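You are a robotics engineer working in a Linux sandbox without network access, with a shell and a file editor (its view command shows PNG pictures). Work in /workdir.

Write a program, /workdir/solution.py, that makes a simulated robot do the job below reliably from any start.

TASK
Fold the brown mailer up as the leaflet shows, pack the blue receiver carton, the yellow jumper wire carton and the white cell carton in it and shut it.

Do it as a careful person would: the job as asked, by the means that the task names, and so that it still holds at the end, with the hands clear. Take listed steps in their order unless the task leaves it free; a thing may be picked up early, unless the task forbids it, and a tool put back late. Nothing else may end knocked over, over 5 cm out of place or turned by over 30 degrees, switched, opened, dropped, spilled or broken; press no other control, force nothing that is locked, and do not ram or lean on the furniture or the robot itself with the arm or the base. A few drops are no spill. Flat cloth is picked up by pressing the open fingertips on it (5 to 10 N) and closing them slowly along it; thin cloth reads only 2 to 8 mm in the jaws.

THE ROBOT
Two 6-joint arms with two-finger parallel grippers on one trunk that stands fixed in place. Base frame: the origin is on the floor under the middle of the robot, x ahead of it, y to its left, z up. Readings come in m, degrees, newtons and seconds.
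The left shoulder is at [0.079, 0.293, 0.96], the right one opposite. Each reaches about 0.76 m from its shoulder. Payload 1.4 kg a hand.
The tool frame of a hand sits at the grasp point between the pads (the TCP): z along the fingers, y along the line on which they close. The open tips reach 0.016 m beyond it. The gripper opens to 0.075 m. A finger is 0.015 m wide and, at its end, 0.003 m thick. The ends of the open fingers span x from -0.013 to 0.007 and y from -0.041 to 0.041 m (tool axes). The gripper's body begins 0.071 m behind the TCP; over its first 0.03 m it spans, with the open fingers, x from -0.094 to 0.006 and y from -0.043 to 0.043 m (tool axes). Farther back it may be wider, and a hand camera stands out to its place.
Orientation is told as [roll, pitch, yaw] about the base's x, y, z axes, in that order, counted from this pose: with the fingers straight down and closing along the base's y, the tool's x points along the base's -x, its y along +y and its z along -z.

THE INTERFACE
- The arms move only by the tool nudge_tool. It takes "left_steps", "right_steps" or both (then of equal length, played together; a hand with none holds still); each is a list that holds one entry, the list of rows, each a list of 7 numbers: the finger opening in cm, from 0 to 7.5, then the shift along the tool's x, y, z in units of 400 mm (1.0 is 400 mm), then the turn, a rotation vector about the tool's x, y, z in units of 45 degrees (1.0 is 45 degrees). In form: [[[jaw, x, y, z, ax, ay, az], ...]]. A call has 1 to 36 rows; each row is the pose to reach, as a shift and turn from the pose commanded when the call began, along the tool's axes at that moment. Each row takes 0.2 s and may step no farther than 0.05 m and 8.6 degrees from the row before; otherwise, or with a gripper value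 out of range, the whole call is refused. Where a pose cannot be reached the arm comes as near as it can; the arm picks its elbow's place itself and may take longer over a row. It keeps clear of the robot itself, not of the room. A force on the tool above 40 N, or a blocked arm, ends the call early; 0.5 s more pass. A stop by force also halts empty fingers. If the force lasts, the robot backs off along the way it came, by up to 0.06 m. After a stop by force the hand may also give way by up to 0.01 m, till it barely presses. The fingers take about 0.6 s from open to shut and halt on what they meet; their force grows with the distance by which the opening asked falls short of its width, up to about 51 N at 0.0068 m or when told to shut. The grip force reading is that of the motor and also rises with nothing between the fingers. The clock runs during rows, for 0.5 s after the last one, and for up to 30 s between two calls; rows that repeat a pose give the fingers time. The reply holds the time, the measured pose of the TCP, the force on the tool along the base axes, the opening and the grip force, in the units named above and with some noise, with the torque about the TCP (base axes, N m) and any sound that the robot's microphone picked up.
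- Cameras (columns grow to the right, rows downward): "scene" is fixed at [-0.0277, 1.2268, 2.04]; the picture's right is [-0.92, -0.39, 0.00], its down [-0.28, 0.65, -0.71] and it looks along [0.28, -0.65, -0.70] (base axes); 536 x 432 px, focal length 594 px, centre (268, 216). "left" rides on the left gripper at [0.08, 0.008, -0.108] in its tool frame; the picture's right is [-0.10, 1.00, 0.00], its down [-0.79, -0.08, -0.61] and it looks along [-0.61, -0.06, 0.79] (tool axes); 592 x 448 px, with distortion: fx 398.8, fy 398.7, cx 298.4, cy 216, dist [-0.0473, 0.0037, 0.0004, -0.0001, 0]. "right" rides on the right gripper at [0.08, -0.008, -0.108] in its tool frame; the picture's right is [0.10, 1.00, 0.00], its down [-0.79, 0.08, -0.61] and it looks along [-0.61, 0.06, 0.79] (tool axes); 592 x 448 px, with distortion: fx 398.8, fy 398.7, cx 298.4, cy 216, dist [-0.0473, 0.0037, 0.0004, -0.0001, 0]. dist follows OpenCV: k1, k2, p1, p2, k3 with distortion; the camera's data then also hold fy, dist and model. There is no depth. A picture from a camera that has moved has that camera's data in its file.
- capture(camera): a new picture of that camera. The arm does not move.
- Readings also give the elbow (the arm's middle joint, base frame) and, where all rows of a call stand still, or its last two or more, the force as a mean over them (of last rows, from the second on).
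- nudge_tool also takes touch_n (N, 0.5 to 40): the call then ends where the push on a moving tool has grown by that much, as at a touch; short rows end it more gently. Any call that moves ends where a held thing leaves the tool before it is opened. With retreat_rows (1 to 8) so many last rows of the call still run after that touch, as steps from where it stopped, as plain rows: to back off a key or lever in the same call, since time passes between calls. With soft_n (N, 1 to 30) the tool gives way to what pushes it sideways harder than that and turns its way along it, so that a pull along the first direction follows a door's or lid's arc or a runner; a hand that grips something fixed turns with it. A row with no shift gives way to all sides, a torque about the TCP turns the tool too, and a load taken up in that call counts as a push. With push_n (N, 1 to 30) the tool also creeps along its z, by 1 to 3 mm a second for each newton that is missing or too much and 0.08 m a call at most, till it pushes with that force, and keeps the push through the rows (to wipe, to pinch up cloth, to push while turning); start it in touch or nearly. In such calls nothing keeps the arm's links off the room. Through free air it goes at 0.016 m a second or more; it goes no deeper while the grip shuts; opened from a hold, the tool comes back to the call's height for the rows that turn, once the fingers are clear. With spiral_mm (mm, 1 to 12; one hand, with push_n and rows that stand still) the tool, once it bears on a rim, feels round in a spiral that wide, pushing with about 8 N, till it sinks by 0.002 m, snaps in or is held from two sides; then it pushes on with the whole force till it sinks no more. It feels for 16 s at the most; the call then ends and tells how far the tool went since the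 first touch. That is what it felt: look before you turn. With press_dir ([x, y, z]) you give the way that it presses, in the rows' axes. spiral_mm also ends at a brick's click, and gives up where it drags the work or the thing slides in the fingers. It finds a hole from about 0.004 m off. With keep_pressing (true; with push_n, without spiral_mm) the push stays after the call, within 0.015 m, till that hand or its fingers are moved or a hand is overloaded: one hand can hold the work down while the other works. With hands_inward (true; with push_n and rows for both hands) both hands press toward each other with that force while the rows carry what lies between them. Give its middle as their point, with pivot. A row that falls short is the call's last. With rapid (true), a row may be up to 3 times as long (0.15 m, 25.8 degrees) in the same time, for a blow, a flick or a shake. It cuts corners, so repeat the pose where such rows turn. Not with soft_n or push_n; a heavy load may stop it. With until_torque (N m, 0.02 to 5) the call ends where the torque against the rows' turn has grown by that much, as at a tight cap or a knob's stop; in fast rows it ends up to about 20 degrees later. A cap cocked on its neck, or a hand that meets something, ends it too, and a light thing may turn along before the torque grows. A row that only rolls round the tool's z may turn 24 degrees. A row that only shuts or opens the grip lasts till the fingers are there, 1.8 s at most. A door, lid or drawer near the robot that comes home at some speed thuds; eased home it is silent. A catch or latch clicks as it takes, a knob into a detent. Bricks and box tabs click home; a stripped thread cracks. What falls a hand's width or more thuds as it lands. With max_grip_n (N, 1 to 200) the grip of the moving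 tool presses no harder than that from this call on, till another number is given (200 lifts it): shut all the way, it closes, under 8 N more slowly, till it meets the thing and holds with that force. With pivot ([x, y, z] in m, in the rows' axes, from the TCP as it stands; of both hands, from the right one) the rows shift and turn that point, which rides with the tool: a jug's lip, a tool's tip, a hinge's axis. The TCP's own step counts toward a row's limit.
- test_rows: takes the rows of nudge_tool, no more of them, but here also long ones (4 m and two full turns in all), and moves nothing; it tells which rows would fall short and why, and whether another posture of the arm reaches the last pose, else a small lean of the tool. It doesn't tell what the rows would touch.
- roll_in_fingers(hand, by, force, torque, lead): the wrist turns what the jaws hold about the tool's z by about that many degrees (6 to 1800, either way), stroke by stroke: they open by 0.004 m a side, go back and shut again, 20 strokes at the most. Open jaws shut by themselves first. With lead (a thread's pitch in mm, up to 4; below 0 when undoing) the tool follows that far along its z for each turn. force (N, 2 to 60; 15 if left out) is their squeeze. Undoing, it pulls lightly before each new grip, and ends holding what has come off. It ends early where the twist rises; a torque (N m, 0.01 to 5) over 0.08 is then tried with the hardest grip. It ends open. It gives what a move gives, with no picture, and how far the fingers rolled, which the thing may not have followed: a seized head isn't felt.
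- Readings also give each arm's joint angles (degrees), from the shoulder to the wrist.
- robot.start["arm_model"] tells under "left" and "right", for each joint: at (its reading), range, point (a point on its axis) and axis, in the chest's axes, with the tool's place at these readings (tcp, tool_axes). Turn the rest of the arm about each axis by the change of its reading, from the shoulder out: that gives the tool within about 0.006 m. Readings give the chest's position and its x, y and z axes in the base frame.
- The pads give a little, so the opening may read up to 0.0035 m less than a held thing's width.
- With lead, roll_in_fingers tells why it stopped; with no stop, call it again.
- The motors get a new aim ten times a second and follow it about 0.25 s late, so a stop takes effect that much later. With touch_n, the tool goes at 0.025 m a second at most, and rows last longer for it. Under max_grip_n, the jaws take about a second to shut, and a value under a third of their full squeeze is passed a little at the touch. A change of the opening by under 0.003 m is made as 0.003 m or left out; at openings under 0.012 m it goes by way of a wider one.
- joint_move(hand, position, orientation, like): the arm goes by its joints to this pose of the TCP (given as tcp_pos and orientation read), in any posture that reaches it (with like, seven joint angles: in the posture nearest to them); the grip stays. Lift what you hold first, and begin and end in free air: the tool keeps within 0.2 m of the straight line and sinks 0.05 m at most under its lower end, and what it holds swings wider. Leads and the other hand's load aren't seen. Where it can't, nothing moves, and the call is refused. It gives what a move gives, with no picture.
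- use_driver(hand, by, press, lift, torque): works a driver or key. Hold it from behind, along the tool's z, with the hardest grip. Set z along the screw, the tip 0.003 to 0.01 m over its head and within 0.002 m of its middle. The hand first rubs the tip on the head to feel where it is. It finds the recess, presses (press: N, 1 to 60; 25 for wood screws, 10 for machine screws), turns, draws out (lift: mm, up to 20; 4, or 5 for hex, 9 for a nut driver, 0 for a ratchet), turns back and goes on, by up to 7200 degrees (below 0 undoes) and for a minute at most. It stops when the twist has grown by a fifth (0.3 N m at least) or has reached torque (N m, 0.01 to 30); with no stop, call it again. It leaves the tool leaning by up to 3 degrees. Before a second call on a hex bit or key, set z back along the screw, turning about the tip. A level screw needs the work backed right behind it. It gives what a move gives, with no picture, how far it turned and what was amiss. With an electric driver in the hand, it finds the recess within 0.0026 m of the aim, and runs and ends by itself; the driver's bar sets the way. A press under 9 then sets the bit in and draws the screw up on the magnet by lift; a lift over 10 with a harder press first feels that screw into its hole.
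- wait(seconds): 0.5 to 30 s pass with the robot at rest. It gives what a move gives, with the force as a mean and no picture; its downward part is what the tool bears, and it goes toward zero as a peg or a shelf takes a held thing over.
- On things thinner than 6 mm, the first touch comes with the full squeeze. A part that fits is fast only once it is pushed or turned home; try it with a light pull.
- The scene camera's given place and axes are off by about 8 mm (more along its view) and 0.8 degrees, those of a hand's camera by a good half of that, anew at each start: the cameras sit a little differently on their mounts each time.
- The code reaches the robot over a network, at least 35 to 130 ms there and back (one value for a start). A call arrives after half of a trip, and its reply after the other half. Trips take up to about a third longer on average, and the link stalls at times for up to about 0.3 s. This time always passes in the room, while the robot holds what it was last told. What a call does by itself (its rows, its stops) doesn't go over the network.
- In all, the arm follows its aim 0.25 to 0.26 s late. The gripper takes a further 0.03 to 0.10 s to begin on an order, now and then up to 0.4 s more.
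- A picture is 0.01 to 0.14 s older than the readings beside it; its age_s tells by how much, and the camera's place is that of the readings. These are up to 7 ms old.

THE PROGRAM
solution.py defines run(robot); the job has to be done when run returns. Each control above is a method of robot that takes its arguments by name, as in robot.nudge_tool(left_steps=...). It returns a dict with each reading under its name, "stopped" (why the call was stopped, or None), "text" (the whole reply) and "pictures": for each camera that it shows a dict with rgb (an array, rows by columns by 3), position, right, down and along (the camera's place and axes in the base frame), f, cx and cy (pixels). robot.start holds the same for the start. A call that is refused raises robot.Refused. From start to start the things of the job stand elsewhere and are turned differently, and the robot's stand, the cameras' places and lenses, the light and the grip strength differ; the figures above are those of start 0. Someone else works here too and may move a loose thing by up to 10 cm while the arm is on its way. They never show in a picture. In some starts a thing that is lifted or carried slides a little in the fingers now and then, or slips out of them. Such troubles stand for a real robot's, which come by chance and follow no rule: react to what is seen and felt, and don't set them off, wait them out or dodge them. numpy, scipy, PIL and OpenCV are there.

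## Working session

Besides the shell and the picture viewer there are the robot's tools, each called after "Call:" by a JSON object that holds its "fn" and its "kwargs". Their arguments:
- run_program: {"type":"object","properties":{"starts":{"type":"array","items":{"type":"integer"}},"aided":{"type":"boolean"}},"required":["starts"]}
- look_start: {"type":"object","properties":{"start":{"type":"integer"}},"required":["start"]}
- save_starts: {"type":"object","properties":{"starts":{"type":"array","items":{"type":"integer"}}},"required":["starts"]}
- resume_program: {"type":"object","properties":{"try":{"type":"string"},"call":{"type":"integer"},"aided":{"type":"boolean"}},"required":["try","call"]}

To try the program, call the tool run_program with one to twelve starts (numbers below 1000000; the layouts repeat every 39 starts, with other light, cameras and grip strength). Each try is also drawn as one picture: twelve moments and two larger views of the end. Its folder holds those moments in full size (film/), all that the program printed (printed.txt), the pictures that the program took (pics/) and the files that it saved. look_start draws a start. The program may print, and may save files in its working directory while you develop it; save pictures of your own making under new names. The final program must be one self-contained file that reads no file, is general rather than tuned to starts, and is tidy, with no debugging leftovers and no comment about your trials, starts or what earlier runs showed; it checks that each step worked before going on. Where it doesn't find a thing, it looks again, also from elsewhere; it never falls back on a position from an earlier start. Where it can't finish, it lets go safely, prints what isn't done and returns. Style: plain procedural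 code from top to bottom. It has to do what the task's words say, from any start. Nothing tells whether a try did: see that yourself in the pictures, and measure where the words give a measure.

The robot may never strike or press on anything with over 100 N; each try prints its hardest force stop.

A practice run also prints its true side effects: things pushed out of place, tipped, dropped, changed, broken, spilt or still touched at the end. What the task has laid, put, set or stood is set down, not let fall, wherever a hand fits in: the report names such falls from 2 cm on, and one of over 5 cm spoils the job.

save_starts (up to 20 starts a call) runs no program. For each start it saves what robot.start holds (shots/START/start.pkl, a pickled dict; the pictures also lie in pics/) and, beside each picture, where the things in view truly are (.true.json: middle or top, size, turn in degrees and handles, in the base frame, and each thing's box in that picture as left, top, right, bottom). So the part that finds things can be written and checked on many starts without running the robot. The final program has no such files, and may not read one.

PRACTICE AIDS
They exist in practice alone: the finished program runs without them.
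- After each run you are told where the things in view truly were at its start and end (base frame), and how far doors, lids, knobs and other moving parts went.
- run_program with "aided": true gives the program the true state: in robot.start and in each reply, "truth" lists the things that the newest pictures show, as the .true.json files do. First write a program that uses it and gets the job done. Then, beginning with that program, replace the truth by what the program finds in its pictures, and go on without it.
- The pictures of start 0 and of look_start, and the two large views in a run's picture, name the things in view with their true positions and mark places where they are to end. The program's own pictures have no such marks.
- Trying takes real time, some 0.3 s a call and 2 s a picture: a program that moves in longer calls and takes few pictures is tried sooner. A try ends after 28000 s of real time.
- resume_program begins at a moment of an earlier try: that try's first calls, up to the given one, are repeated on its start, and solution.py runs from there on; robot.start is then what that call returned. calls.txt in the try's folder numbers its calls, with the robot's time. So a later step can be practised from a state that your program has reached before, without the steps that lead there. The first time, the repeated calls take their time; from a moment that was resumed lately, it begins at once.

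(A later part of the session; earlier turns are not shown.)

View /workdir/v/leaf.png

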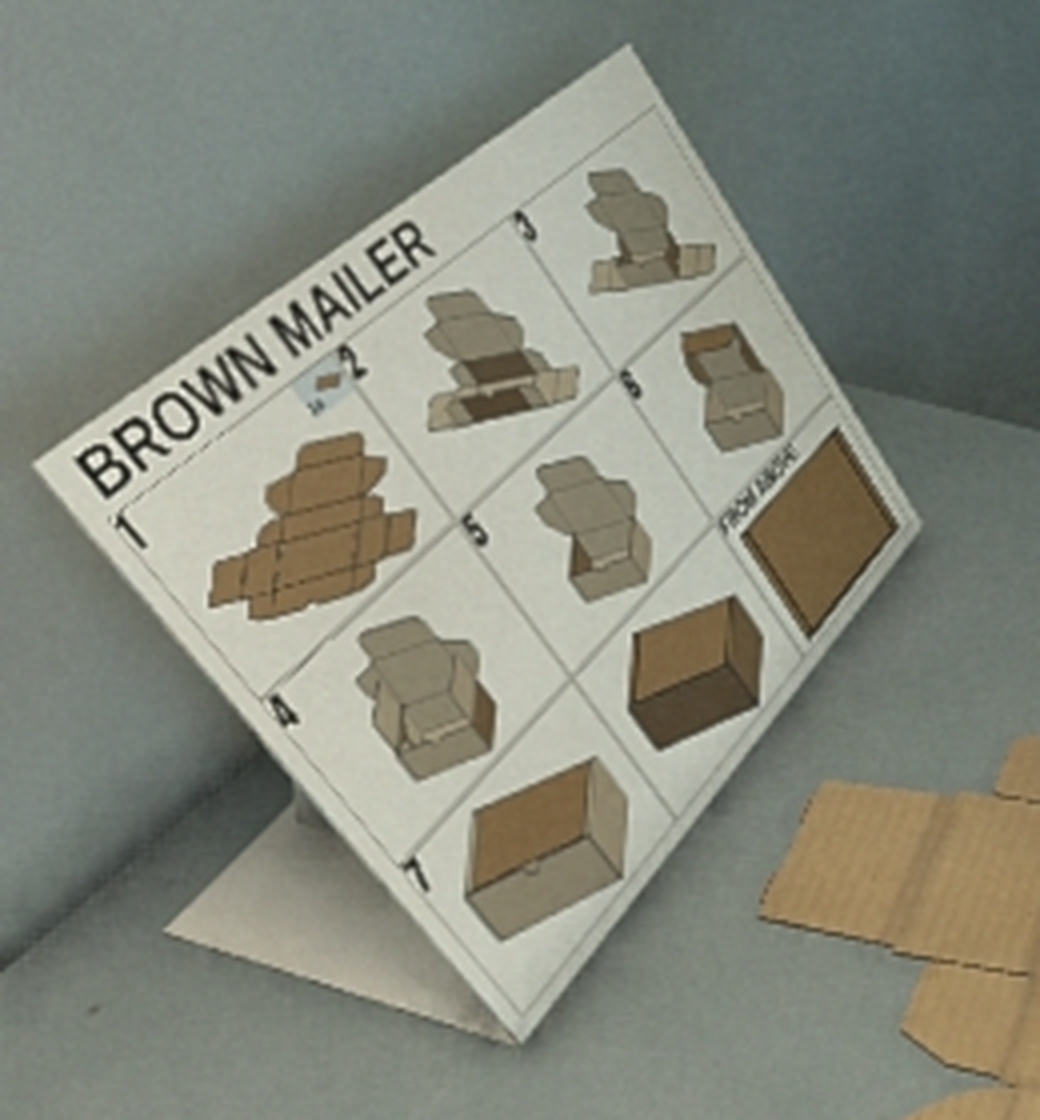

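View /workdir/v/lefts.png

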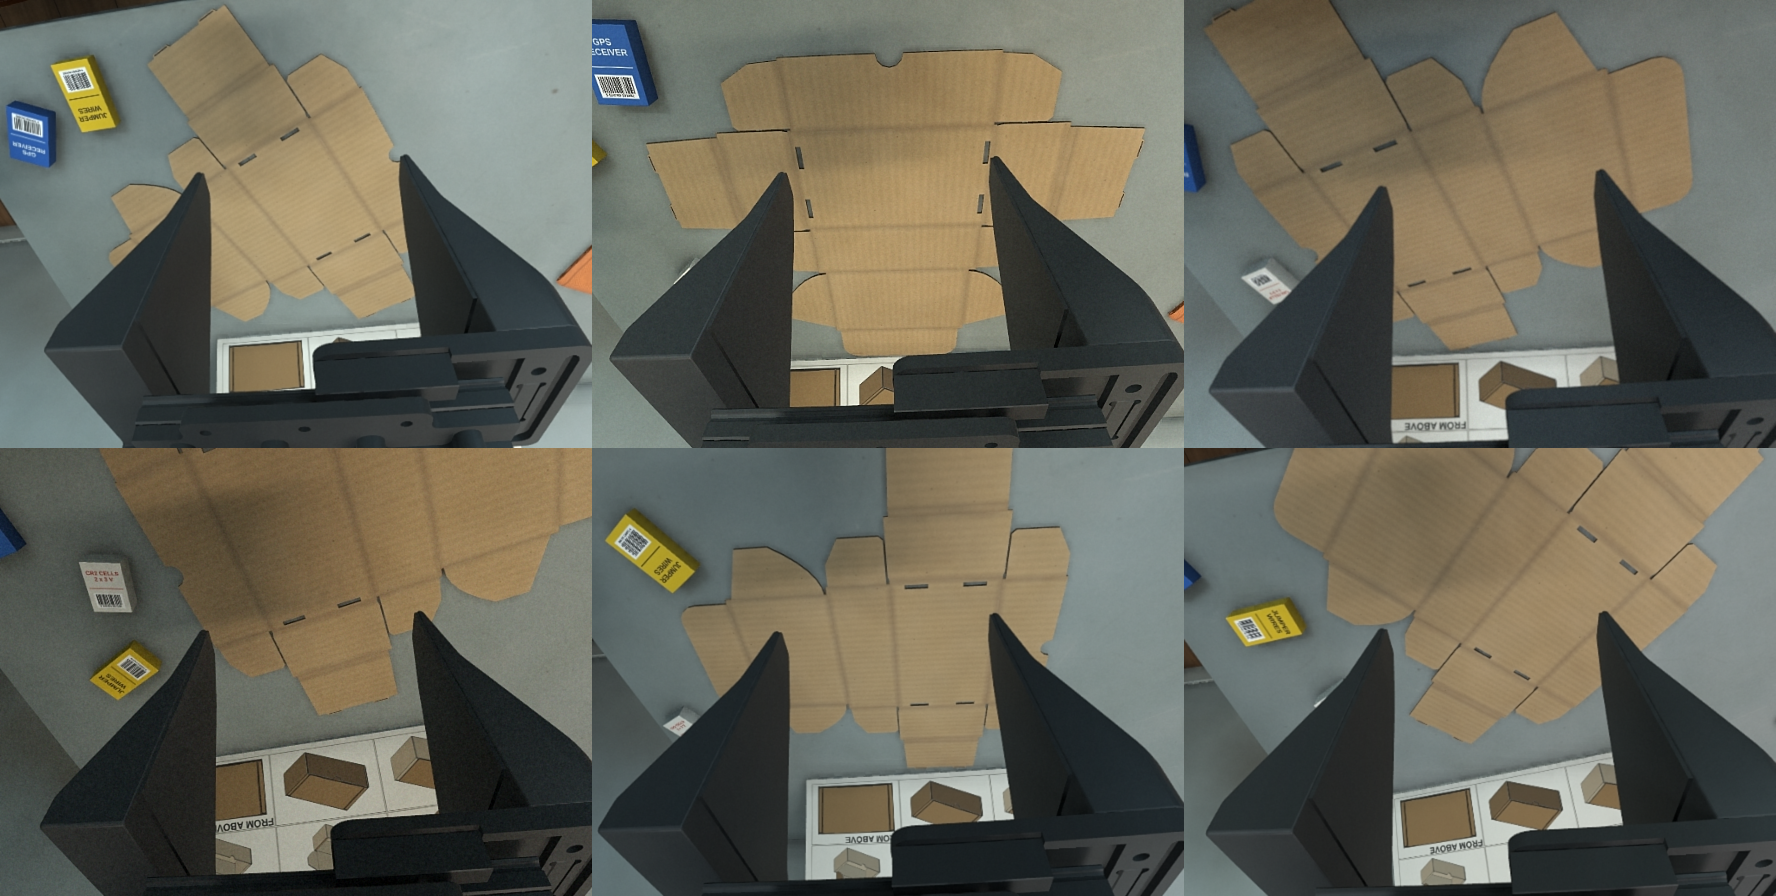

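```bash
cd /workdir; cat > geo.py <<'E'
import json,glob,pickle,numpy as np,collections
acc=collections.defaultdict(list)
for s in range(39):
    T={}
    for c in ['scene','left','right']:
        for t in json.load(open(f'shots/{s}/pics/000_{c}.true.json'))['things']: T[t['name']]=t
    m=np.array(T['brown mailer']['centre'])
    # frame from far pivots
    a=T.get('brown mailer left outer wall');b=T.get('brown mailer right outer wall')
    if not a or not b: continue
    ex=np.array(b['pivot'])-np.array(a['pivot']);ex/=np.linalg.norm(ex)
    ey=np.cross([0,0,1],ex)
    R=np.array([ex,ey,[0,0,1]])
    for n,t in T.items():
        if 'mailer' in n:
            for k in ['centre','pivot','top']:
                if k in t: acc[n,k].append(R@(np.array(t[k])-m)*1000)
            if 'handles' in t: acc[n,'h'].append(R@(np.array(t['handles'][0])-m)*1000)
            if 'axis' in t: acc[n,'axis'].append(R@np.array(t['axis']))
            if 'shut_open' in t: acc[n,'so'].append(t['shut_open'])
for k in sorted(acc): print(k,len(acc[k]),np.round(np.mean(acc[k],0),1),np.round(np.std(acc[k],0),1))
E
python3 geo.py
```

```text
('brown mailer', 'centre') 31 [0. 0. 0.] [0. 0. 0.]
('brown mailer back wall', 'axis') 31 [ 1. -0.  0.] [0. 0. 0.]
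('brown mailer back wall', 'centre') 31 [ 0.  85.6  0. ] [0.6 0.4 0. ]
('brown mailer back wall', 'pivot') 31 [ 0.1 54.   0. ] [0.5 0.4 0. ]
('brown mailer back wall', 'so') 31 [90.  0.] [0. 0.]
('brown mailer front wall', 'axis') 31 [-1.  0.  0.] [0. 0. 0.]
('brown mailer front wall', 'centre') 31 [ -0.1 -85.2   0. ] [0.4 0.5 0. ]
('brown mailer front wall', 'pivot') 31 [ -0. -54.   0.] [0.5 0.4 0. ]
('brown mailer front wall', 'so') 31 [90.  0.] [0. 0.]
('brown mailer inside', 'top') 31 [-0.   4.1  2. ] [0.4 0.3 0. ]
('brown mailer left back ear', 'axis') 26 [0. 1. 0.] [0. 0. 0.]
('brown mailer left back ear', 'centre') 26 [-111.4   84.     0. ] [0.5 0.4 0. ]
('brown mailer left back ear', 'h') 26 [-129.4   80.3    0. ] [0.5 0.4 0. ]
('brown mailer left back ear', 'pivot') 26 [-87.4  86.3   0. ] [0.5 0.4 0. ]
('brown mailer left back ear', 'so') 26 [90.  0.] [0. 0.]
('brown mailer left front ear', 'axis') 30 [0. 1. 0.] [0. 0. 0.]
('brown mailer left front ear', 'centre') 30 [-111.4  -84.     0. ] [0.5 0.4 0. ]
('brown mailer left front ear', 'h') 30 [-129.5  -80.1    0. ] [0.5 0.4 0. ]
('brown mailer left front ear', 'pivot') 30 [-87.4 -86.2   0. ] [0.5 0.5 0. ]
('brown mailer left front ear', 'so') 30 [90.  0.] [0. 0.]
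('brown mailer left inner wall', 'axis') 16 [0. 1. 0.] [0. 0. 0.]
('brown mailer left inner wall', 'centre') 16 [-191.5   -0.     0. ] [0.4 0.6 0. ]
('brown mailer left inner wall', 'h') 16 [-2.149e+02  1.000e-01  0.000e+00] [0.4 0.6 0. ]
('brown mailer left inner wall', 'pivot') 16 [-1.606e+02 -1.000e-01  0.000e+00] [0.4 0.4 0. ]
('brown mailer left inner wall', 'so') 16 [90.  0.] [0. 0.]
('brown mailer left lid wing', 'axis') 9 [0. 1. 0.] [0. 0. 0.]
('brown mailer left lid wing', 'centre') 9 [-102.3  169.7    0. ] [0.6 0.5 0. ]
('brown mailer left lid wing', 'h') 9 [-125.3  180.     0. ] [0.7 0.5 0. ]
('brown mailer left lid wing', 'pivot') 9 [-79.3 167.7   0. ] [0.9 0.3 0. ]
('brown mailer left lid wing', 'so') 9 [90.  0.] [0. 0.]
('brown mailer left outer wall', 'axis') 31 [0. 1. 0.] [0. 0. 0.]
('brown mailer left outer wall', 'centre') 31 [-1.225e+02  1.000e-01  0.000e+00] [0.4 0.4 0. ]
('brown mailer left outer wall', 'pivot') 31 [-90.9  -0.    0. ] [0.5 0.3 0. ]
('brown mailer left outer wall', 'so') 31 [90.  0.] [0. 0.]
('brown mailer left wall top', 'axis') 28 [0. 1. 0.] [0. 0. 0.]
('brown mailer left wall top', 'centre') 28 [-1.574e+02  1.000e-01  0.000e+00] [0.5 0.4 0. ]
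('brown mailer left wall top', 'pivot') 28 [-1.539e+02  1.000e-01  0.000e+00] [0.4 0.5 0. ]
('brown mailer left wall top', 'so') 28 [90.  0.] [0. 0.]
('brown mailer lid', 'axis') 11 [ 1. -0.  0.] [0. 0. 0.]
('brown mailer lid', 'centre') 11 [  0.2 169.5   0. ] [0.5 0.5 0. ]
('brown mailer lid', 'pivot') 11 [-1.000e-01  1.172e+02  0.000e+00] [0.4 0.4 0. ]
('brown mailer lid', 'so') 11 [90.  0.] [0. 0.]
('brown mailer right back ear', 'axis') 24 [-0. -1.  0.] [0. 0. 0.]
('brown mailer right back ear', 'centre') 24 [111.2  84.1   0. ] [0.5 0.5 0. ]
('brown mailer right back ear', 'h') 24 [129.3  80.3   0. ] [0.4 0.5 0. ]
('brown mailer right back ear', 'pivot') 24 [87.3 86.3  0. ] [0.5 0.5 0. ]
('brown mailer right back ear', 'so') 24 [90.  0.] [0. 0.]
('brown mailer right front ear', 'axis') 26 [-0. -1.  0.] [0. 0. 0.]
('brown mailer right front ear', 'centre') 26 [111.2 -84.    0. ] [0.5 0.4 0. ]
('brown mailer right front ear', 'h') 26 [129.3 -80.2   0. ] [0.5 0.4 0. ]
('brown mailer right front ear', 'pivot') 26 [ 87.2 -86.2   0. ] [0.4 0.4 0. ]
('brown mailer right front ear', 'so') 26 [90.  0.] [0. 0.]
('brown mailer right inner wall', 'axis') 18 [-0. -1.  0.] [0. 0. 0.]
('brown mailer right inner wall', 'centre') 18 [191.5   0.    0. ] [0.5 0.6 0. ]
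('brown mailer right inner wall', 'h') 18 [2.148e+02 1.000e-01 0.000e+00] [0.4 0.6 0. ]
('brown mailer right inner wall', 'pivot') 18 [160.5  -0.    0. ] [0.4 0.4 0. ]
('brown mailer right inner wall', 'so') 18 [90.  0.] [0. 0.]
('brown mailer right lid wing', 'axis') 7 [-0. -1.  0.] [0. 0. 0.]
('brown mailer right lid wing', 'centre') 7 [102.4 170.    0. ] [0.7 0.4 0. ]
('brown mailer right lid wing', 'h') 7 [125.6 180.3   0. ] [0.8 0.5 0. ]
('brown mailer right lid wing', 'pivot') 7 [ 79.4 167.9   0. ] [0.5 0.4 0. ]
('brown mailer right lid wing', 'so') 7 [90.  0.] [0. 0.]
('brown mailer right outer wall', 'axis') 31 [-0. -1.  0.] [0. 0. 0.]
('brown mailer right outer wall', 'centre') 31 [ 1.226e+02 -1.000e-01  0.000e+00] [0.5 0.4 0. ]
('brown mailer right outer wall', 'pivot') 31 [90.8 -0.   0. ] [0.4 0.3 0. ]
('brown mailer right outer wall', 'so') 31 [90.  0.] [0. 0.]
('brown mailer right wall top', 'axis') 20 [-0. -1.  0.] [0. 0. 0.]
('brown mailer right wall top', 'centre') 20 [1.573e+02 1.000e-01 0.000e+00] [0.3 0.6 0. ]
('brown mailer right wall top', 'pivot') 20 [ 1.538e+02 -1.000e-01  0.000e+00] [0.5 0.4 0. ]
('brown mailer right wall top', 'so') 20 [90.  0.] [0. 0.]
```

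Call:
{"fn": "look_start", "kwargs": {"start": 2}}

```text
time_s: 0.0
left_tcp_pos: [0.3098, 0.1194, 0.9505]
left_orientation: [-1.6, -0.3, -1.0]
left_contact_force: [-0.3, 0.1, 0.3]
left_ft_torque: [-0.01, -0.01, 0.0]
left_grip_width: 0.075
left_grip_force: 0.1
left_joint angles: [31.1, 15.3, 0.0, 93.8, 69.8, 88.8, 30.1]
left_elbow: [0.1368, 0.2541, 1.215]
right_tcp_pos: [0.3569, -0.1664, 0.95]
right_orientation: [1.0, -0.2, 0.8]
right_contact_force: [-0.4, -0.9, 0.4]
right_ft_torque: [-0.01, -0.02, 0.01]
right_grip_width: 0.075
right_grip_force: 0.1
right_joint angles: [21.1, 20.5, 0.0, 87.1, 71.9, 89.1, 20.3]
right_elbow: [0.165, -0.2599, 1.2071]
chest position: [0.0001, -0.0, 0.9598]
chest axes: [[1.0, -0.0004, 0.0], [0.0004, 1.0, 0.0], [0.0, 0.0, 1.0]]
pictures: runs/003_start2/pics/000_scene.png, runs/003_start2/pics/000_right.png, runs/003_start2/pics/000_left.png
```

```bash
cd /workdir; cat > lib0.py <<'E'
import numpy as np, time, os, pickle
from scipy.spatial.transform import Rotation as Rot, Slerp
R0=np.diag([-1.,1.,-1.])
def rot_of(o): return Rot.from_euler('xyz',o,degrees=True).as_matrix()@R0
def ori_of(R): return Rot.from_matrix(R@R0).as_euler('xyz',degrees=True)
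np.set_printoptions(precision=4,suppress=True,linewidth=200)
E
cat lib0.py > solution.py; cat >> solution.py <<'E'
def run(robot):
    print(os.getcwd(), os.listdir('.'), os.path.exists('/workdir/lib0.py'))
    print([a for a in dir(robot) if not a.startswith('_')])
    s=robot.start
    print(s.keys()); print(s.get('truth'))
    t=time.time()
    r=robot.nudge_tool(left_steps=[[[7.5,0,0,-0.05*i/5,0,0,0] for i in range(1,6)]])
    print(time.time()-t, r['text'], r.keys(), r.get('pictures',{}).keys()); t=time.time()
    r=robot.wait(seconds=0.5)
    print(time.time()-t, r['text'], r.keys()); t=time.time()
    r=robot.joint_move(hand='left',position=[0.45,0.15,1.0],orientation=[0,-15,0])
    print(time.time()-t, r['text']); t=time.time()
    r=robot.capture(camera='left')
    print(time.time()-t, r['text'], r.keys()); t=time.time()
    r=robot.joint_move(hand='left',position=[0.55,0.15,1.0],orientation=[0,-25,0])
    r=robot.capture(camera='left')
    r=robot.test_rows(left_steps=[[[7.5,0,0,0.5,0,0,0]]])
    print(r)
    r=robot.capture(camera='scene')
    print(r.get('truth'))
E
```

```text
(no output)
```

Call:
{"fn": "run_program", "kwargs": {"starts": [2], "aided": true}}

```text
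start 2: the program ran to its end; ended at 6 s after 8 calls; force stops 0; side effects: none; picture: runs/004_start2/film.png
truly, at the start (base frame, m): brown mailer middle [0.432, 0.118, 0.741], turned -93.0 degrees; blue receiver carton middle [0.301, -0.089, 0.748], turned 82.0 degrees; brown mailer inside top [0.436, 0.118, 0.743], turned -93.0 degrees; yellow jumper wire carton middle [0.376, -0.183, 0.748], turned 23.0 degrees; white cell carton middle [0.542, -0.108, 0.749], turned 130.0 degrees; brown mailer front wall middle [0.347, 0.122, 0.741], turned to 0.0 degrees (shut 90.0, open 0.0); brown mailer right inner wall middle [0.423, -0.073, 0.741], turned to 0.0 degrees (shut 90.0, open 0.0); brown mailer left front ear middle [0.354, 0.233, 0.741], turned to -0.0 degrees (shut 90.0, open 0.0); brown mailer right front ear middle [0.343, 0.011, 0.741], turned to -0.0 degrees (shut 90.0, open 0.0); brown mailer right wall top middle [0.424, -0.039, 0.741], turned to 0.0 degrees (shut 90.0, open 0.0); brown mailer left outer wall middle [0.438, 0.24, 0.741], turned to -0.0 degrees (shut 90.0, open 0.0); brown mailer right outer wall middle [0.426, -0.004, 0.741], turned to -0.0 degrees (shut 90.0, open 0.0); brown mailer left wall top middle [0.44, 0.275, 0.741], turned to 0.0 degrees (shut 90.0, open 0.0); brown mailer back wall middle [0.518, 0.114, 0.741], turned to -0.0 degrees (shut 90.0, open 0.0); brown mailer left inner wall middle [0.442, 0.309, 0.741], turned to 0.0 degrees (shut 90.0, open 0.0); brown mailer right back ear middle [0.511, 0.003, 0.741], turned to 0.0 degrees (shut 90.0, open 0.0)
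truly, at the end (base frame, m): brown mailer middle [0.432, 0.118, 0.741], turned -93.0 degrees; blue receiver carton middle [0.301, -0.089, 0.748], turned 82.0 degrees; brown mailer inside top [0.436, 0.118, 0.743], turned -93.0 degrees; yellow jumper wire carton middle [0.376, -0.183, 0.748], turned 23.0 degrees; white cell carton middle [0.542, -0.108, 0.749], turned 130.0 degrees; brown mailer right inner wall middle [0.423, -0.073, 0.741], turned to 0.0 degrees (shut 90.0, open 0.0); brown mailer back wall middle [0.518, 0.114, 0.741], turned to -0.0 degrees (shut 90.0, open 0.0); brown mailer lid middle [0.601, 0.109, 0.741], turned to -0.0 degrees (shut 90.0, open 0.0); brown mailer left back ear middle [0.522, 0.225, 0.741], turned to 0.0 degrees (shut 90.0, open 0.0); brown mailer right wall top middle [0.424, -0.039, 0.741], turned to 0.0 degrees (shut 90.0, open 0.0); brown mailer left lid wing middle [0.607, 0.212, 0.741], turned to 0.0 degrees (shut 90.0, open 0.0); brown mailer right outer wall middle [0.426, -0.004, 0.741], turned to -0.0 degrees (shut 90.0, open 0.0); brown mailer right front ear middle [0.343, 0.011, 0.741], turned to -0.0 degrees (shut 90.0, open 0.0); brown mailer left outer wall middle [0.438, 0.24, 0.741], turned to -0.0 degrees (shut 90.0, open 0.0); brown mailer tuck flap middle [0.682, 0.105, 0.741], turned to -0.0 degrees (shut 90.0, open 0.0); brown mailer right back ear middle [0.511, 0.003, 0.741], turned to 0.0 degrees (shut 90.0, open 0.0)
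truly, parts that move: brown mailer front wall turns from 90 (shut) to 0 (open) degrees: 0 at the start, 0 to 0 on the way, 0 at the end; brown mailer right inner wall turns from 90 (shut) to 0 (open) degrees: 0 at the start, 0 to 0 on the way, 0 at the end; brown mailer left front ear turns from 90 (shut) to 0 (open) degrees: -0 at the start, -0 to -0 on the way, -0 at the end; brown mailer right front ear turns from 90 (shut) to 0 (open) degrees: -0 at the start, -0 to -0 on the way, -0 at the end; brown mailer right wall top turns from 90 (shut) to 0 (open) degrees: 0 at the start, 0 to 0 on the way, 0 at the end; brown mailer left outer wall turns from 90 (shut) to 0 (open) degrees: -0 at the start, -0 to -0 on the way, -0 at the end; brown mailer right outer wall turns from 90 (shut) to 0 (open) degrees: -0 at the start, -0 to -0 on the way, -0 at the end; brown mailer left wall top turns from 90 (shut) to 0 (open) degrees: 0 at the start, 0 to 0 on the way, 0 at the end
], 'yaw': 23.0, 'tilt': 0, 'foot_top_z': [0.74, 0.756]}, {'name': 'white cell carton', 'centre': [0.542, -0.108, 0.749], 'size': [0.036, 0.05, 0.018], 'yaw': 130.0, 'tilt': 0, 'foot_top_z': [0.74, 0.758]}, {'name': 'brown mailer right inner wall', 'centre': [0.423, -0.073, 0.741], 'handles': [[0.421, -0.097, 0.741]], 'moves': 'turns', 'axis': [-1.0, 0.05, 0.0], 'pivot': [0.424, -0.042, 0.741], 'now': 0.0, 'shut_open': [90.0, 0.0]}, {'name': 'brown mailer back wall', 'centre': [0.518, 0.114, 0.741], 'moves': 'turns', 'axis': [-0.05, -1.0, 0.0], 'pivot': [0.486, 0.115, 0.741], 'now': -0.0, 'shut_open': [90.0, 0.0]}, {'name': 'brown mailer lid', 'centre': [0.601, 0.109, 0.741], 'moves': 'turns', 'axis': [-0.05, -1.0, 0.0], 'pivot': [0.549, 0.112, 0.741], 'now': -0.0, 'shut_open': [90.0, 0.0]}, {'name':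 'brown mailer left back ear', 'centre': [0.522, 0.225, 0.741], 'handles': [[0.519, 0.243, 0.741]], 'moves': 'turns', 'axis': [1.0, -0.05, 0.0], 'pivot': [0.523, 0.201, 0.741], 'now': 0.0, 'shut_open': [90.0, 0.0]}, {'name': 'brown mailer right wall top', 'centre': [0.424, -0.039, 0.741], 'moves': 'turns', 'axis': [-1.0, 0.05, 0.0], 'pivot': [0.424, -0.036, 0.741], 'now': 0.0, 'shut_open': [90.0, 0.0]}, {'name': 'brown mailer left lid wing', 'centre': [0.607, 0.212, 0.741], 'handles': [[0.618, 0.234, 0.741]], 'moves': 'turns', 'axis': [1.0, -0.05, 0.0], 'pivot': [0.604, 0.189, 0.741], 'now': 0.0, 'shut_open': [90.0, 0.0]}, {'name': 'brown mailer right outer wall', 'centre': [0.426, -0.004, 0.741], 'moves': 'turns', 'axis': [-1.0, 0.05, 0.0], 'pivot': [0.428, 0.027, 0.741], 'now': -0.0, 'shut_open': [90.0, 0.0]}, {'name': 'brown mailer right front ear', 'centre': [0.343, 0.011, 0.741], 'handles': [[0.346, -0.007, 0.741]], 'moves': 'turns', 'axis': [-1.0, 0.05, 0.0], 'pivot': [0.342, 0.035, 0.741], 'now': -0.0, 'shut_open': [90.0, 0.0]}, {'name': 'brown mailer left outer wall', 'centre': [0.438, 0.24, 0.741], 'moves': 'turns', 'axis': [1.0, -0.05, 0.0], 'pivot': [0.437, 0.209, 0.741], 'now': -0.0, 'shut_open': [90.0, 0.0]}, {'name': 'brown mailer tuck flap', 'centre': [0.682, 0.105, 0.741], 'handles': [[0.702, 0.104, 0.741]], 'moves': 'turns', 'axis': [-0.05, -1.0, 0.0], 'pivot': [0.654, 0.107, 0.741], 'now': -0.0, 'shut_open': [90.0, 0.0]}, {'name': 'brown mailer right back ear', 'centre': [0.511, 0.003, 0.741], 'handles': [[0.506, -0.015, 0.741]], 'moves': 'turns', 'axis': [-1.0, 0.05, 0.0], 'pivot': [0.514, 0.026, 0.741], 'now': 0.0, 'shut_open': [90.0, 0.0]}]
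```

```bash
cd /workdir; ls -R runs/004_start2; cut -c1-420 runs/004_start2/printed.txt | head -120; cat runs/004_start2/calls.txt
```

```text
runs/004_start2:
calls.txt
film
film.png
pics
printed.txt
solution.py

runs/004_start2/film:
00_0s.png
01_0s.png
02_5s.png
03_5s.png
04_5s.png
05_5s.png
06_6s.png
07_6s.png
08_6s.png
09_6s.png
10_6s.png
11_6s.png

runs/004_start2/pics:
000_left.json
000_left.png
000_right.json
000_right.png
000_scene.json
000_scene.png
004_left.json
004_left.png
007_left.json
007_left.png
009_scene.json
009_scene.png
/workdir/runs/004_start2 ['.link', 'solution.py', 'printed.txt', 'pics'] True
['Refused', 'start']
dict_keys(['stopped', 'text', 'time_s', 'left_tcp_pos', 'left_orientation', 'left_contact_force', 'left_ft_torque', 'left_grip_width', 'left_grip_force', 'left_joint angles', 'left_elbow', 'right_tcp_pos', 'right_orientation', 'right_contact_force', 'right_ft_torque', 'right_grip_width', 'right_grip_force', 'right_joint angles', 'right_elbow', 'chest position', 'chest axes', 'truth', 'pictures', 'arm_model'])
[{'name': 'brown mailer', 'centre': [0.432, 0.118, 0.741], 'size': [0.181, 0.108, 0.003], 'yaw': -93.0, 'tilt': 0, 'foot_top_z': [0.74, 0.743]}, {'name': 'blue receiver carton', 'centre': [0.301, -0.089, 0.748], 'size': [0.042, 0.062, 0.017], 'yaw': 82.0, 'tilt': 0, 'foot_top_z': [0.74, 0.757]}, {'name': 'brown mailer inside', 'top': [0.436, 0.118, 0.743], 'size': [0.137, 0.081], 'yaw': -93.0}, {'name': 'yellow jumpe
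0.5099737644195557 time_s: 1.6
left_tcp_pos: [0.3103, 0.1197, 0.9641]
left_orientation: [-1.5, -0.2, -0.9]
left_contact_force: [-1.9, 1.6, -2.9]
left_ft_torque: [-0.07, -0.12, 0.02]
left_grip_width: 0.075
left_grip_force: 0.0
left_joint angles: [31.0, 15.3, 0.0, 90.7, 73.0, 88.8, 30.1]
left_elbow: [0.1368, 0.2541, 1.215]
right_tcp_pos: [0.3571, -0.1663, 0.95]
right_orientation: [1.1, -0.2, 0.8]
right_contact_force: [-0.4, 0.5, 0.3]
right_ft_torque: [-0.04, 0.0, 0.0]
right_grip_width: 0.075
right_grip_force: 0.1
right_joint angles: [21.0, 20.5, 0.0, 87.1, 71.9, 89.1, 20.3]
right_elbow: [0.165, -0.2599, 1.2071]
left joints allow a turn about the tool's z of: [150.0, -90.0]
chest position: [0.0001, -0.0, 0.9598]
chest axes: [[1.0, 0.0, 0.0], [0.0, 1.0, 0.0], [0.0, 0.0, 1.0]] dict_keys(['stopped', 'text', 'time_s', 'left_tcp_pos', 'left_orientation', 'left_contact_force', 'left_ft_torque', 'left_grip_width', 'left_grip_force', 'left_joint angles', 'left_elbow', 'right_tcp_pos', 'right_orientation', 'right_contact_force', 'right_ft_torque', 'right_grip_width', 'right_grip_force', 'right_joint angles', 'right_elbow', "left join
0.35007762908935547 time_s: 2.8
left_tcp_pos: [0.3102, 0.1198, 0.9651]
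left_orientation: [-1.5, -0.1, -0.9]
left_contact_force: [-3.1, 1.5, -3.2]
left_mean force: [-2.9, 1.48, -3.44]
left_ft_torque: [-0.05, -0.12, 0.0]
left_grip_width: 0.075
left_grip_force: 0.0
left_joint angles: [31.0, 15.3, 0.0, 90.5, 73.3, 88.8, 30.1]
left_elbow: [0.1368, 0.2541, 1.215]
right_tcp_pos: [0.3571, -0.1663, 0.95]
right_orientation: [1.1, -0.2, 0.8]
right_contact_force: [-0.2, -0.1, -0.5]
right_mean force: [-0.03, -0.19, 0.05]
right_ft_torque: [0.0, 0.0, 0.0]
right_grip_width: 0.075
right_grip_force: 0.1
right_joint angles: [21.0, 20.5, 0.0, 87.1, 71.9, 89.1, 20.3]
right_elbow: [0.165, -0.2599, 1.2071]
chest position: [0.0001, -0.0, 0.9598]
chest axes: [[1.0, 0.0, 0.0], [0.0, 1.0, 0.0], [0.0, 0.0, 1.0]] dict_keys(['stopped', 'text', 'time_s', 'left_tcp_pos', 'left_orientation', 'left_contact_force', 'left_mean force', 'left_ft_torque', 'left_grip_width', 'left_grip_force', 'left_joint angles', 'left_elbow', 'right_tcp_pos', 'right_orientation', 'right_contact_force', 'right_mean force', 'right_ft_torque', 'right_grip_width', 'right_grip_force', 'right_j
0.38297414779663086 time_s: 3.9
left_tcp_pos: [0.4495, 0.1452, 1.0037]
left_orientation: [-2.3, -15.9, 1.5]
left_contact_force: [-7.9, 3.6, -5.5]
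left_ft_torque: [-0.13, -0.03, 0.05]
left_grip_width: 0.075
left_grip_force: 0.0
left_joint angles: [21.0, 29.0, 0.0, 61.9, 73.6, 93.9, 21.6]
left_elbow: [0.1979, 0.247, 1.1909]
right_tcp_pos: [0.3571, -0.1663, 0.95]
right_orientation: [1.1, -0.2, 0.8]
right_contact_force: [0.8, 0.0, 0.2]
right_ft_torque: [-0.05, 0.01, 0.02]
right_grip_width: 0.075
right_grip_force: 0.1
right_joint angles: [21.0, 20.5, 0.0, 87.1, 71.9, 89.1, 20.3]
right_elbow: [0.165, -0.2599, 1.2071]
chest position: [0.0001, -0.0, 0.9598]
chest axes: [[1.0, 0.0, 0.0], [0.0, 1.0, 0.0], [0.0, 0.0, 1.0]]
0.5054960250854492 taken dict_keys(['stopped', 'text', 'taken', 'truth', 'pictures'])
{'stopped': None, 'text': "left hand would fall short: row 1 (row 1: the arm can't take that pose from this posture; short by 0.019 m and 0.0 degrees; no clear posture reaches the last pose from here; it does with the tool turned by [0.0, -15.0, 0.0] degrees about the base axes)", 'left hand would fall short': "row 1 (row 1: the arm can't take that pose from this posture; short by 0.019 m and 0.0 degrees; no clear po
[{'name': 'brown mailer', 'centre': [0.432, 0.118, 0.741], 'size': [0.181, 0.108, 0.003], 'yaw': -93.0, 'tilt': 0, 'foot_top_z': [0.74, 0.743]}, {'name': 'blue receiver carton', 'centre': [0.301, -0.089, 0.748], 'size': [0.042, 0.062, 0.017], 'yaw': 82.0, 'tilt': 0, 'foot_top_z': [0.74, 0.757]}, {'name': 'brown mailer inside', 'top': [0.436, 0.118, 0.743], 'size': [0.137, 0.081], 'yaw': -93.0}, {'name': 'yellow jumpe
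1 1.6 s nudge_tool
2 2.8 s wait
3 3.9 s joint_move
4 4.0 s capture
5 5.3 s joint_move
6 5.4 s capture
7 5.6 s test_rows
8 5.7 s capture
```

View /workdir/runs/004_start2/film.png

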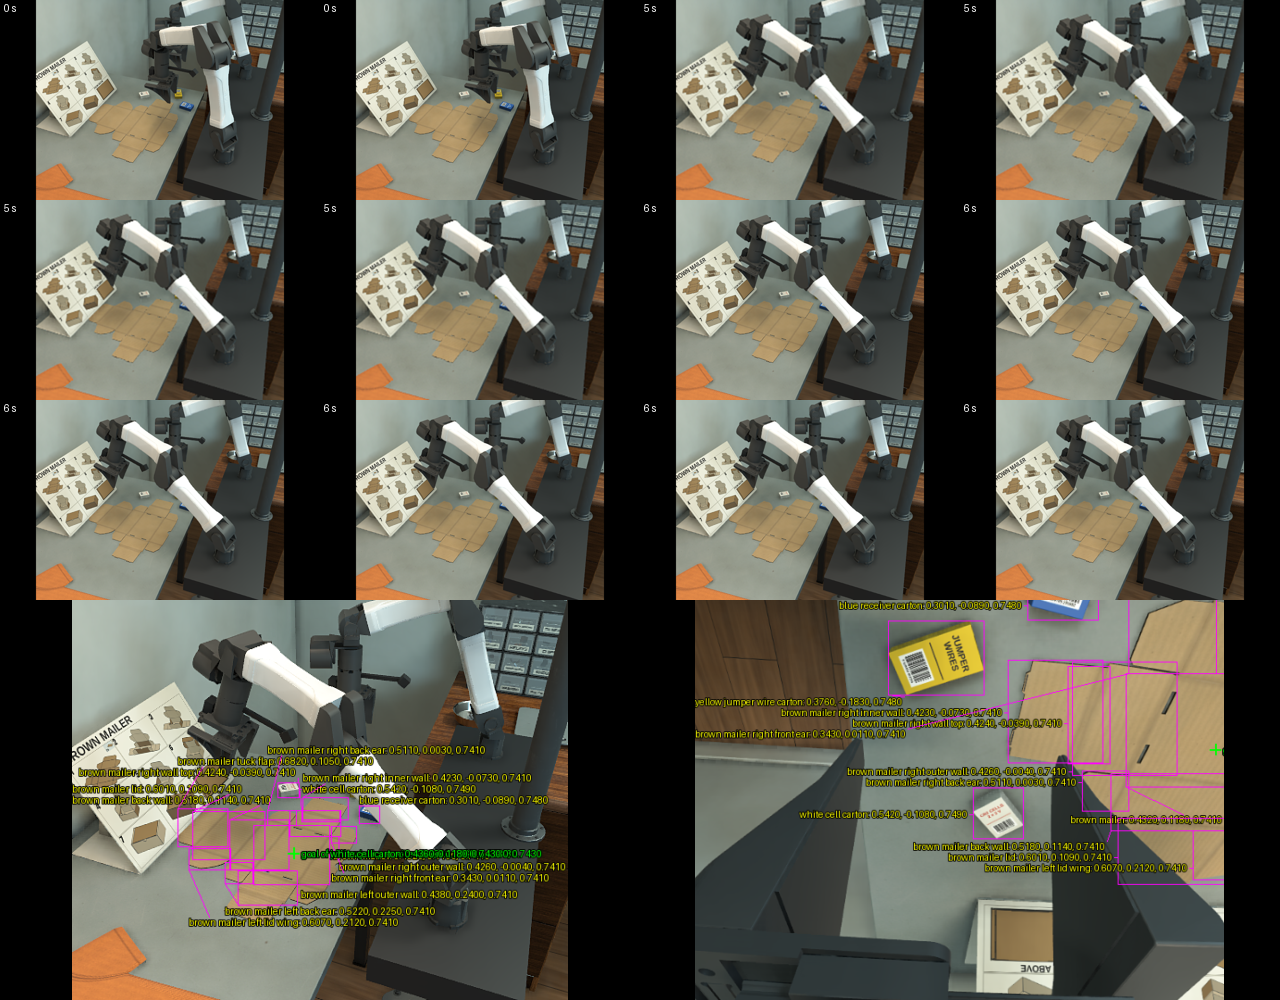

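```bash
cd /workdir; python3 -c "
from PIL import Image
W=Image.new('RGB',(592*2,448))
W.paste(Image.open('runs/004_start2/pics/004_left.png').rotate(180),(0,0))
W.paste(Image.open('runs/004_start2/pics/007_left.png').rotate(180),(592,0))
W.resize((1776,672),Image.LANCZOS).save('v/a.png')
"
```

```text
(no output)
```

View /workdir/v/a.png

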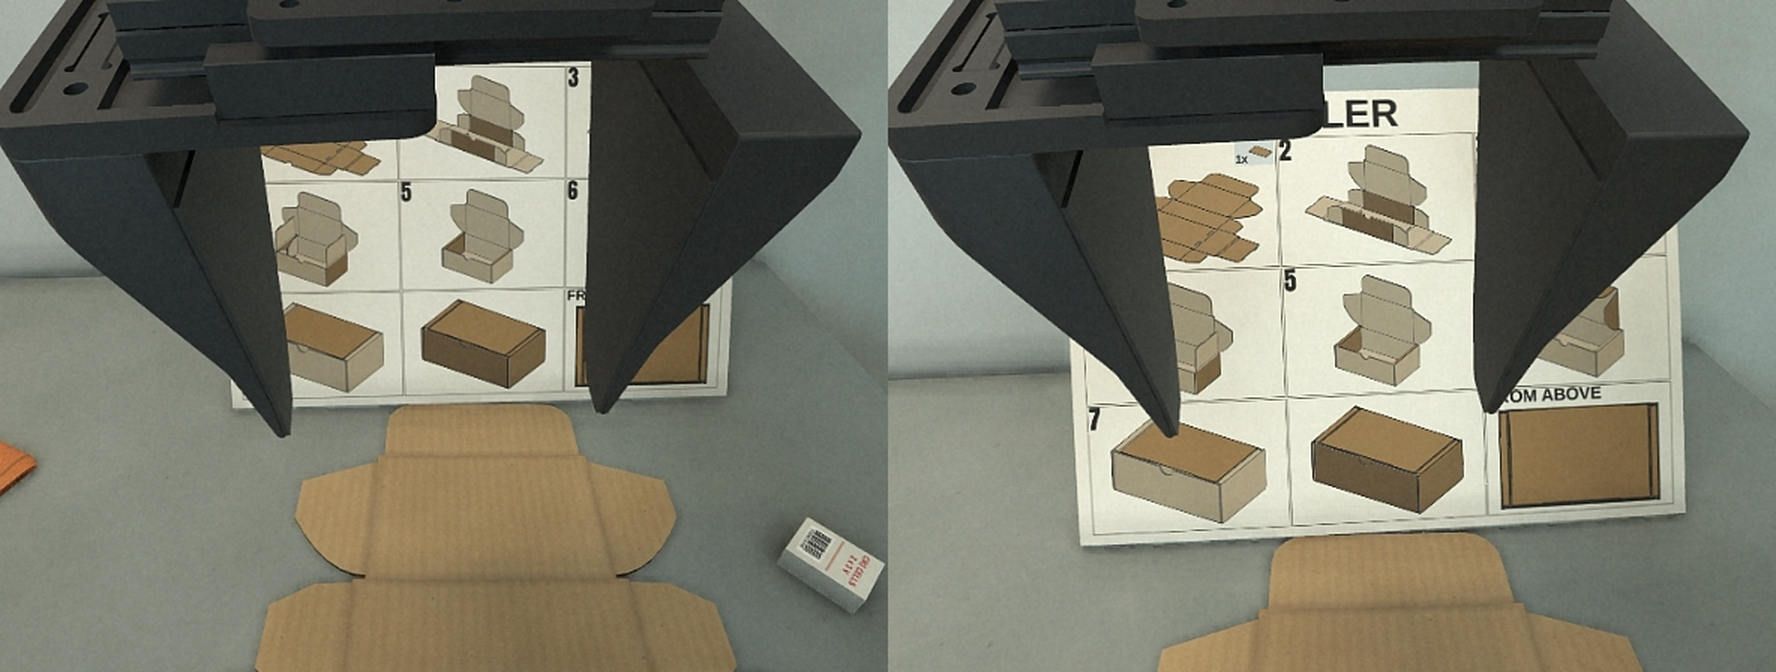

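```bash
cd /workdir
cat > kin.py <<'E'
import numpy as np
from scipy.spatial.transform import Rotation as Rot
R0=np.diag([-1.,1.,-1.])
def rot_of(o): return Rot.from_euler('xyz',o,degrees=True).as_matrix()@R0
def ori_of(R): return Rot.from_matrix(R@R0).as_euler('xyz',degrees=True)
def rv(v):
    t=np.linalg.norm(v)
    if t<1e-12: return np.eye(3)
    k=np.asarray(v)/t; K=np.array([[0,-k[2],k[1]],[k[2],0,-k[0]],[-k[1],k[0],0]])
    return np.eye(3)+np.sin(t)*K+(1-np.cos(t))*K@K
def logR(R): return Rot.from_matrix(R).as_rotvec()
J6=[0,1,3,4,5,6]
class Kin:
    def __init__(s,m,chest=(0,0,0.96)):
        s.at=np.radians(np.array(m['at'])[J6]); s.rng=np.radians(np.array(m['range'])[J6])
        s.pt=np.array(m['point'])[J6]+chest; s.ax=np.array(m['axis'])[J6]; s.ax/=np.linalg.norm(s.ax,axis=1)[:,None]
        s.tcp=np.array(m['tcp'])+chest; s.R=Rot.from_matrix(np.array(m['tool_axes']).T).as_matrix()
    def fk(s,q,full=False):
        R=np.eye(3);t=np.zeros(3);P=[];A=[]
        for i in range(6):
            P.append(R@s.pt[i]+t);A.append(R@s.ax[i])
            r=rv(s.ax[i]*(q[i]-s.at[i])); t=t+R@(s.pt[i]-r@s.pt[i]); R=R@r
        p=R@s.tcp+t;Rt=R@s.R
        if not full: return p,Rt
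        P=np.array(P);A=np.array(A)
        return p,Rt,np.vstack([np.cross(A,p-P).T,A.T]),P
    def ik(s,p,R,q0,it=60):
        q=np.array(q0,float)
        for _ in range(it):
            pp,RR,J,_P=s.fk(q,True); e=np.r_[p-pp,0.2*logR(R@RR.T)]; J=J.copy(); J[3:]*=0.2
            if np.linalg.norm(e)<2e-6: break
            dq=J.T@np.linalg.solve(J@J.T+1e-5*np.eye(6),e); m=np.abs(dq).max()
            q=np.clip(q+dq*min(1,0.3/m),s.rng[:,0],s.rng[:,1])
        return q,np.linalg.norm(e)
E
python3 - <<'E'
import pickle,numpy as np
from kin import *
np.set_printoptions(precision=4,suppress=True,linewidth=200)
for s in [0,2,5]:
    d=pickle.load(open(f'shots/{s}/start.pkl','rb'))
    for h in ['left','right']:
        k=Kin(d['arm_model'][h])
        p,R,J,P=k.fk(np.radians([0,0,90,0,90,0]),True)
        print(s,h,p,ori_of(R)); 
        if s==0: print(P,'\n',J[3:].T)
d=pickle.load(open(f'shots/2/start.pkl','rb'));k=Kin(d['arm_model']['left'])
p,R=k.fk(np.radians([21.0, 29.0, 61.9, 73.6, 93.9, 21.6]));print(p,ori_of(R))
E
```

```text
0 left [0.5653 0.3001 1.24  ] [-147.3725  -89.9922  147.3741]
[[0.06   0.3    0.9191]
 [0.08   0.3    0.96  ]
 [0.08   0.2999 1.224 ]
 [0.325  0.3    1.284 ]
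 [0.399  0.3    1.3235]
 [0.4344 0.3    1.284 ]] 
 [[ 0.      0.     -1.    ]
 [-0.      1.      0.    ]
 [-0.      1.      0.    ]
 [-0.      1.      0.    ]
 [-0.0001 -0.      1.    ]
 [-1.      0.     -0.0001]]
0 right [ 0.5653 -0.2999  1.24  ] [-167.0773  -89.9947  167.0755]
[[ 0.06   -0.3     0.9191]
 [ 0.08   -0.3     0.96  ]
 [ 0.08   -0.3     1.224 ]
 [ 0.325  -0.3     1.284 ]
 [ 0.3989 -0.3     1.3235]
 [ 0.4343 -0.3     1.2841]] 
 [[ 0.      0.      1.    ]
 [-0.      1.      0.    ]
 [-0.      1.      0.    ]
 [-0.      1.     -0.    ]
 [ 0.0001 -0.0001 -1.    ]
 [ 1.     -0.      0.0001]]
2 left [0.5652 0.3    1.24  ] [-165.8046  -89.9897  165.8074]
2 right [ 0.5653 -0.3     1.2399] [ 139.7497  -89.9971 -139.7536]
5 left [0.5653 0.3    1.24  ] [ 166.3692  -89.9951 -166.3668]
5 right [ 0.5653 -0.3     1.2401] [-96.4793 -89.9939  96.4777]
[0.4493 0.1454 1.0039] [ -2.2377 -15.8267   1.4497]
```

```bash
cd /workdir; cat > mot.py <<'E'
import numpy as np, time, pickle
from kin import *
np.set_printoptions(precision=4,suppress=True,linewidth=200)
LOG=open('log.txt','a')
def log(*a): print(*a,file=LOG,flush=True)
class M:
    def __init__(s,robot):
        import copy
        s.r=robot; s.last=robot.start
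        am=robot.start.get('arm_model') or pickle.load(open('/workdir/shots/0/start.pkl','rb'))['arm_model']
        s.kin={h:Kin(am[h]) for h in ('left','right')}
        s.cmd={}; s.jaw={}; s.rec=[]
        for h in ('left','right'):
            s.cmd[h]=s.read(h); s.jaw[h]=7.5
    def read(s,h): return np.array(s.last[h+'_tcp_pos']),rot_of(s.last[h+'_orientation'])
    def q(s,h): return np.radians(np.array(s.last[h+'_joint angles'])[J6])
    def jmove(s,h,p,R):
        s.last=s.r.joint_move(hand=h,position=[float(x) for x in p],orientation=[float(x) for x in ori_of(R)])
        s.cmd[h]=(np.array(p,float),R)
    def play(s,paths,**kw):
        """paths: hand -> list of (p,R,jaw)"""
        n=max(len(v) for v in paths.values())
        for a in range(0,n,36):
            args={};new={}
            for h,v in paths.items():
                v=list(v)+[v[-1]]*(n-len(v)); v=v[a:a+36]; p0,Rc=s.cmd[h]
                args[h+'_steps']=[[[float(j)]+(Rc.T@(p-p0)/0.4).tolist()+(logR(Rc.T@R)/np.radians(45)).tolist() for p,R,j in v]]
                new[h]=v[-1]
            s.last=s.r.nudge_tool(**args,**kw)
            for h in new: s.cmd[h]=new[h][:2]; s.jaw[h]=new[h][2]
            if s.last['stopped']: log('STOP',s.last['stopped']); break
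        return s.last
    def line(s,h,p,R,jaw=None,step=0.03,ang=6,frm=None,hold=0):
        p0,Rc=frm or s.cmd[h]; p=np.array(p,float); w=logR(R@Rc.T); jaw=s.jaw[h] if jaw is None else jaw
        n=max(1,int(np.ceil(np.linalg.norm(p-p0)/step)),int(np.ceil(np.degrees(np.linalg.norm(w))/ang)))
        return [(p0+(p-p0)*i/n,rv(w*i/n)@Rc,jaw) for i in list(range(1,n+1))+[n]*hold]
    def go(s,h,p,R,jaw=None,**kw): return s.play({h:s.line(h,p,R,jaw,**kw)})
    def cap(s,c,tag=''):
        r=s.r.capture(camera=c); pic=r['pictures'][c]
        s.rec.append(dict(cam=c,tag=tag,pic=pic,truth=r.get('truth'),read={k:v for k,v in s.last.items() if k not in('pictures','truth','text')},cmd=dict(s.cmd)))
        return r
    def save(s): pickle.dump(s.rec,open('rec.pkl','wb'))
def look_pose(h,target,dist,yaw,pitch,roll=0):
    R=rot_of([roll,pitch,yaw]); sg=1 if h=='left' else -1
    along=R@np.array([-0.61,-0.06*sg,0.79]); dn=R@np.array([-0.79,-0.08*sg,-0.61])
    d=along-0.17*dn; d/=np.linalg.norm(d)
    c=np.array(target)-dist*d
    return c-R@np.array([0.08,0.008*sg,-0.108]),R
E
cat > solution.py <<'E'
import sys; sys.path.insert(0,'/workdir')
from mot import *
def run(robot):
    m=M(robot); rng=np.random.default_rng(0)
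    park={'left':([0.25,0.5,1.0],rot_of([0,0,20])),'right':([0.25,-0.45,1.0],rot_of([0,0,-20]))}
    for h,o in (('left','right'),('right','left')):
        m.jmove(o,*park[o])
        m.jmove(h,[0.35,0.12 if h=='left' else 0.0,0.98],rot_of([0,0,0]))
        n=0
        while n<22:
            p,R=look_pose(h,[0.47+rng.uniform(-.06,.06),0.118+rng.uniform(-.05,.05),0.743],rng.uniform(0.27,0.45),rng.uniform(-70,70)+(0 if h=='left' else 30),rng.uniform(-15,35),rng.uniform(-20,20))
            q,e=m.kin[h].ik(p,R,m.q(h))
            if e>1e-4 or p[2]<0.83 or p[0]<0.25 or p[0]>0.55 or np.any(q<m.kin[h].rng[:,0]+0.05) or np.any(q>m.kin[h].rng[:,1]-0.05): continue
            path=m.line(h,p,R,hold=2)
            qq=m.q(h);ok=True
            for a,b,_ in path:
                qq,e=m.kin[h].ik(a,b,qq); ok&=e<1e-4
            if not ok: continue
            m.play({h:path}); m.cap(h); n+=1
            log(h,np.degrees(q).round(1),np.degrees(m.q(h)-q).round(1),(m.read(h)[0]-p)*1000,m.last[h+'_contact_force'])
    m.save()
E
```

```text
(no output)
```

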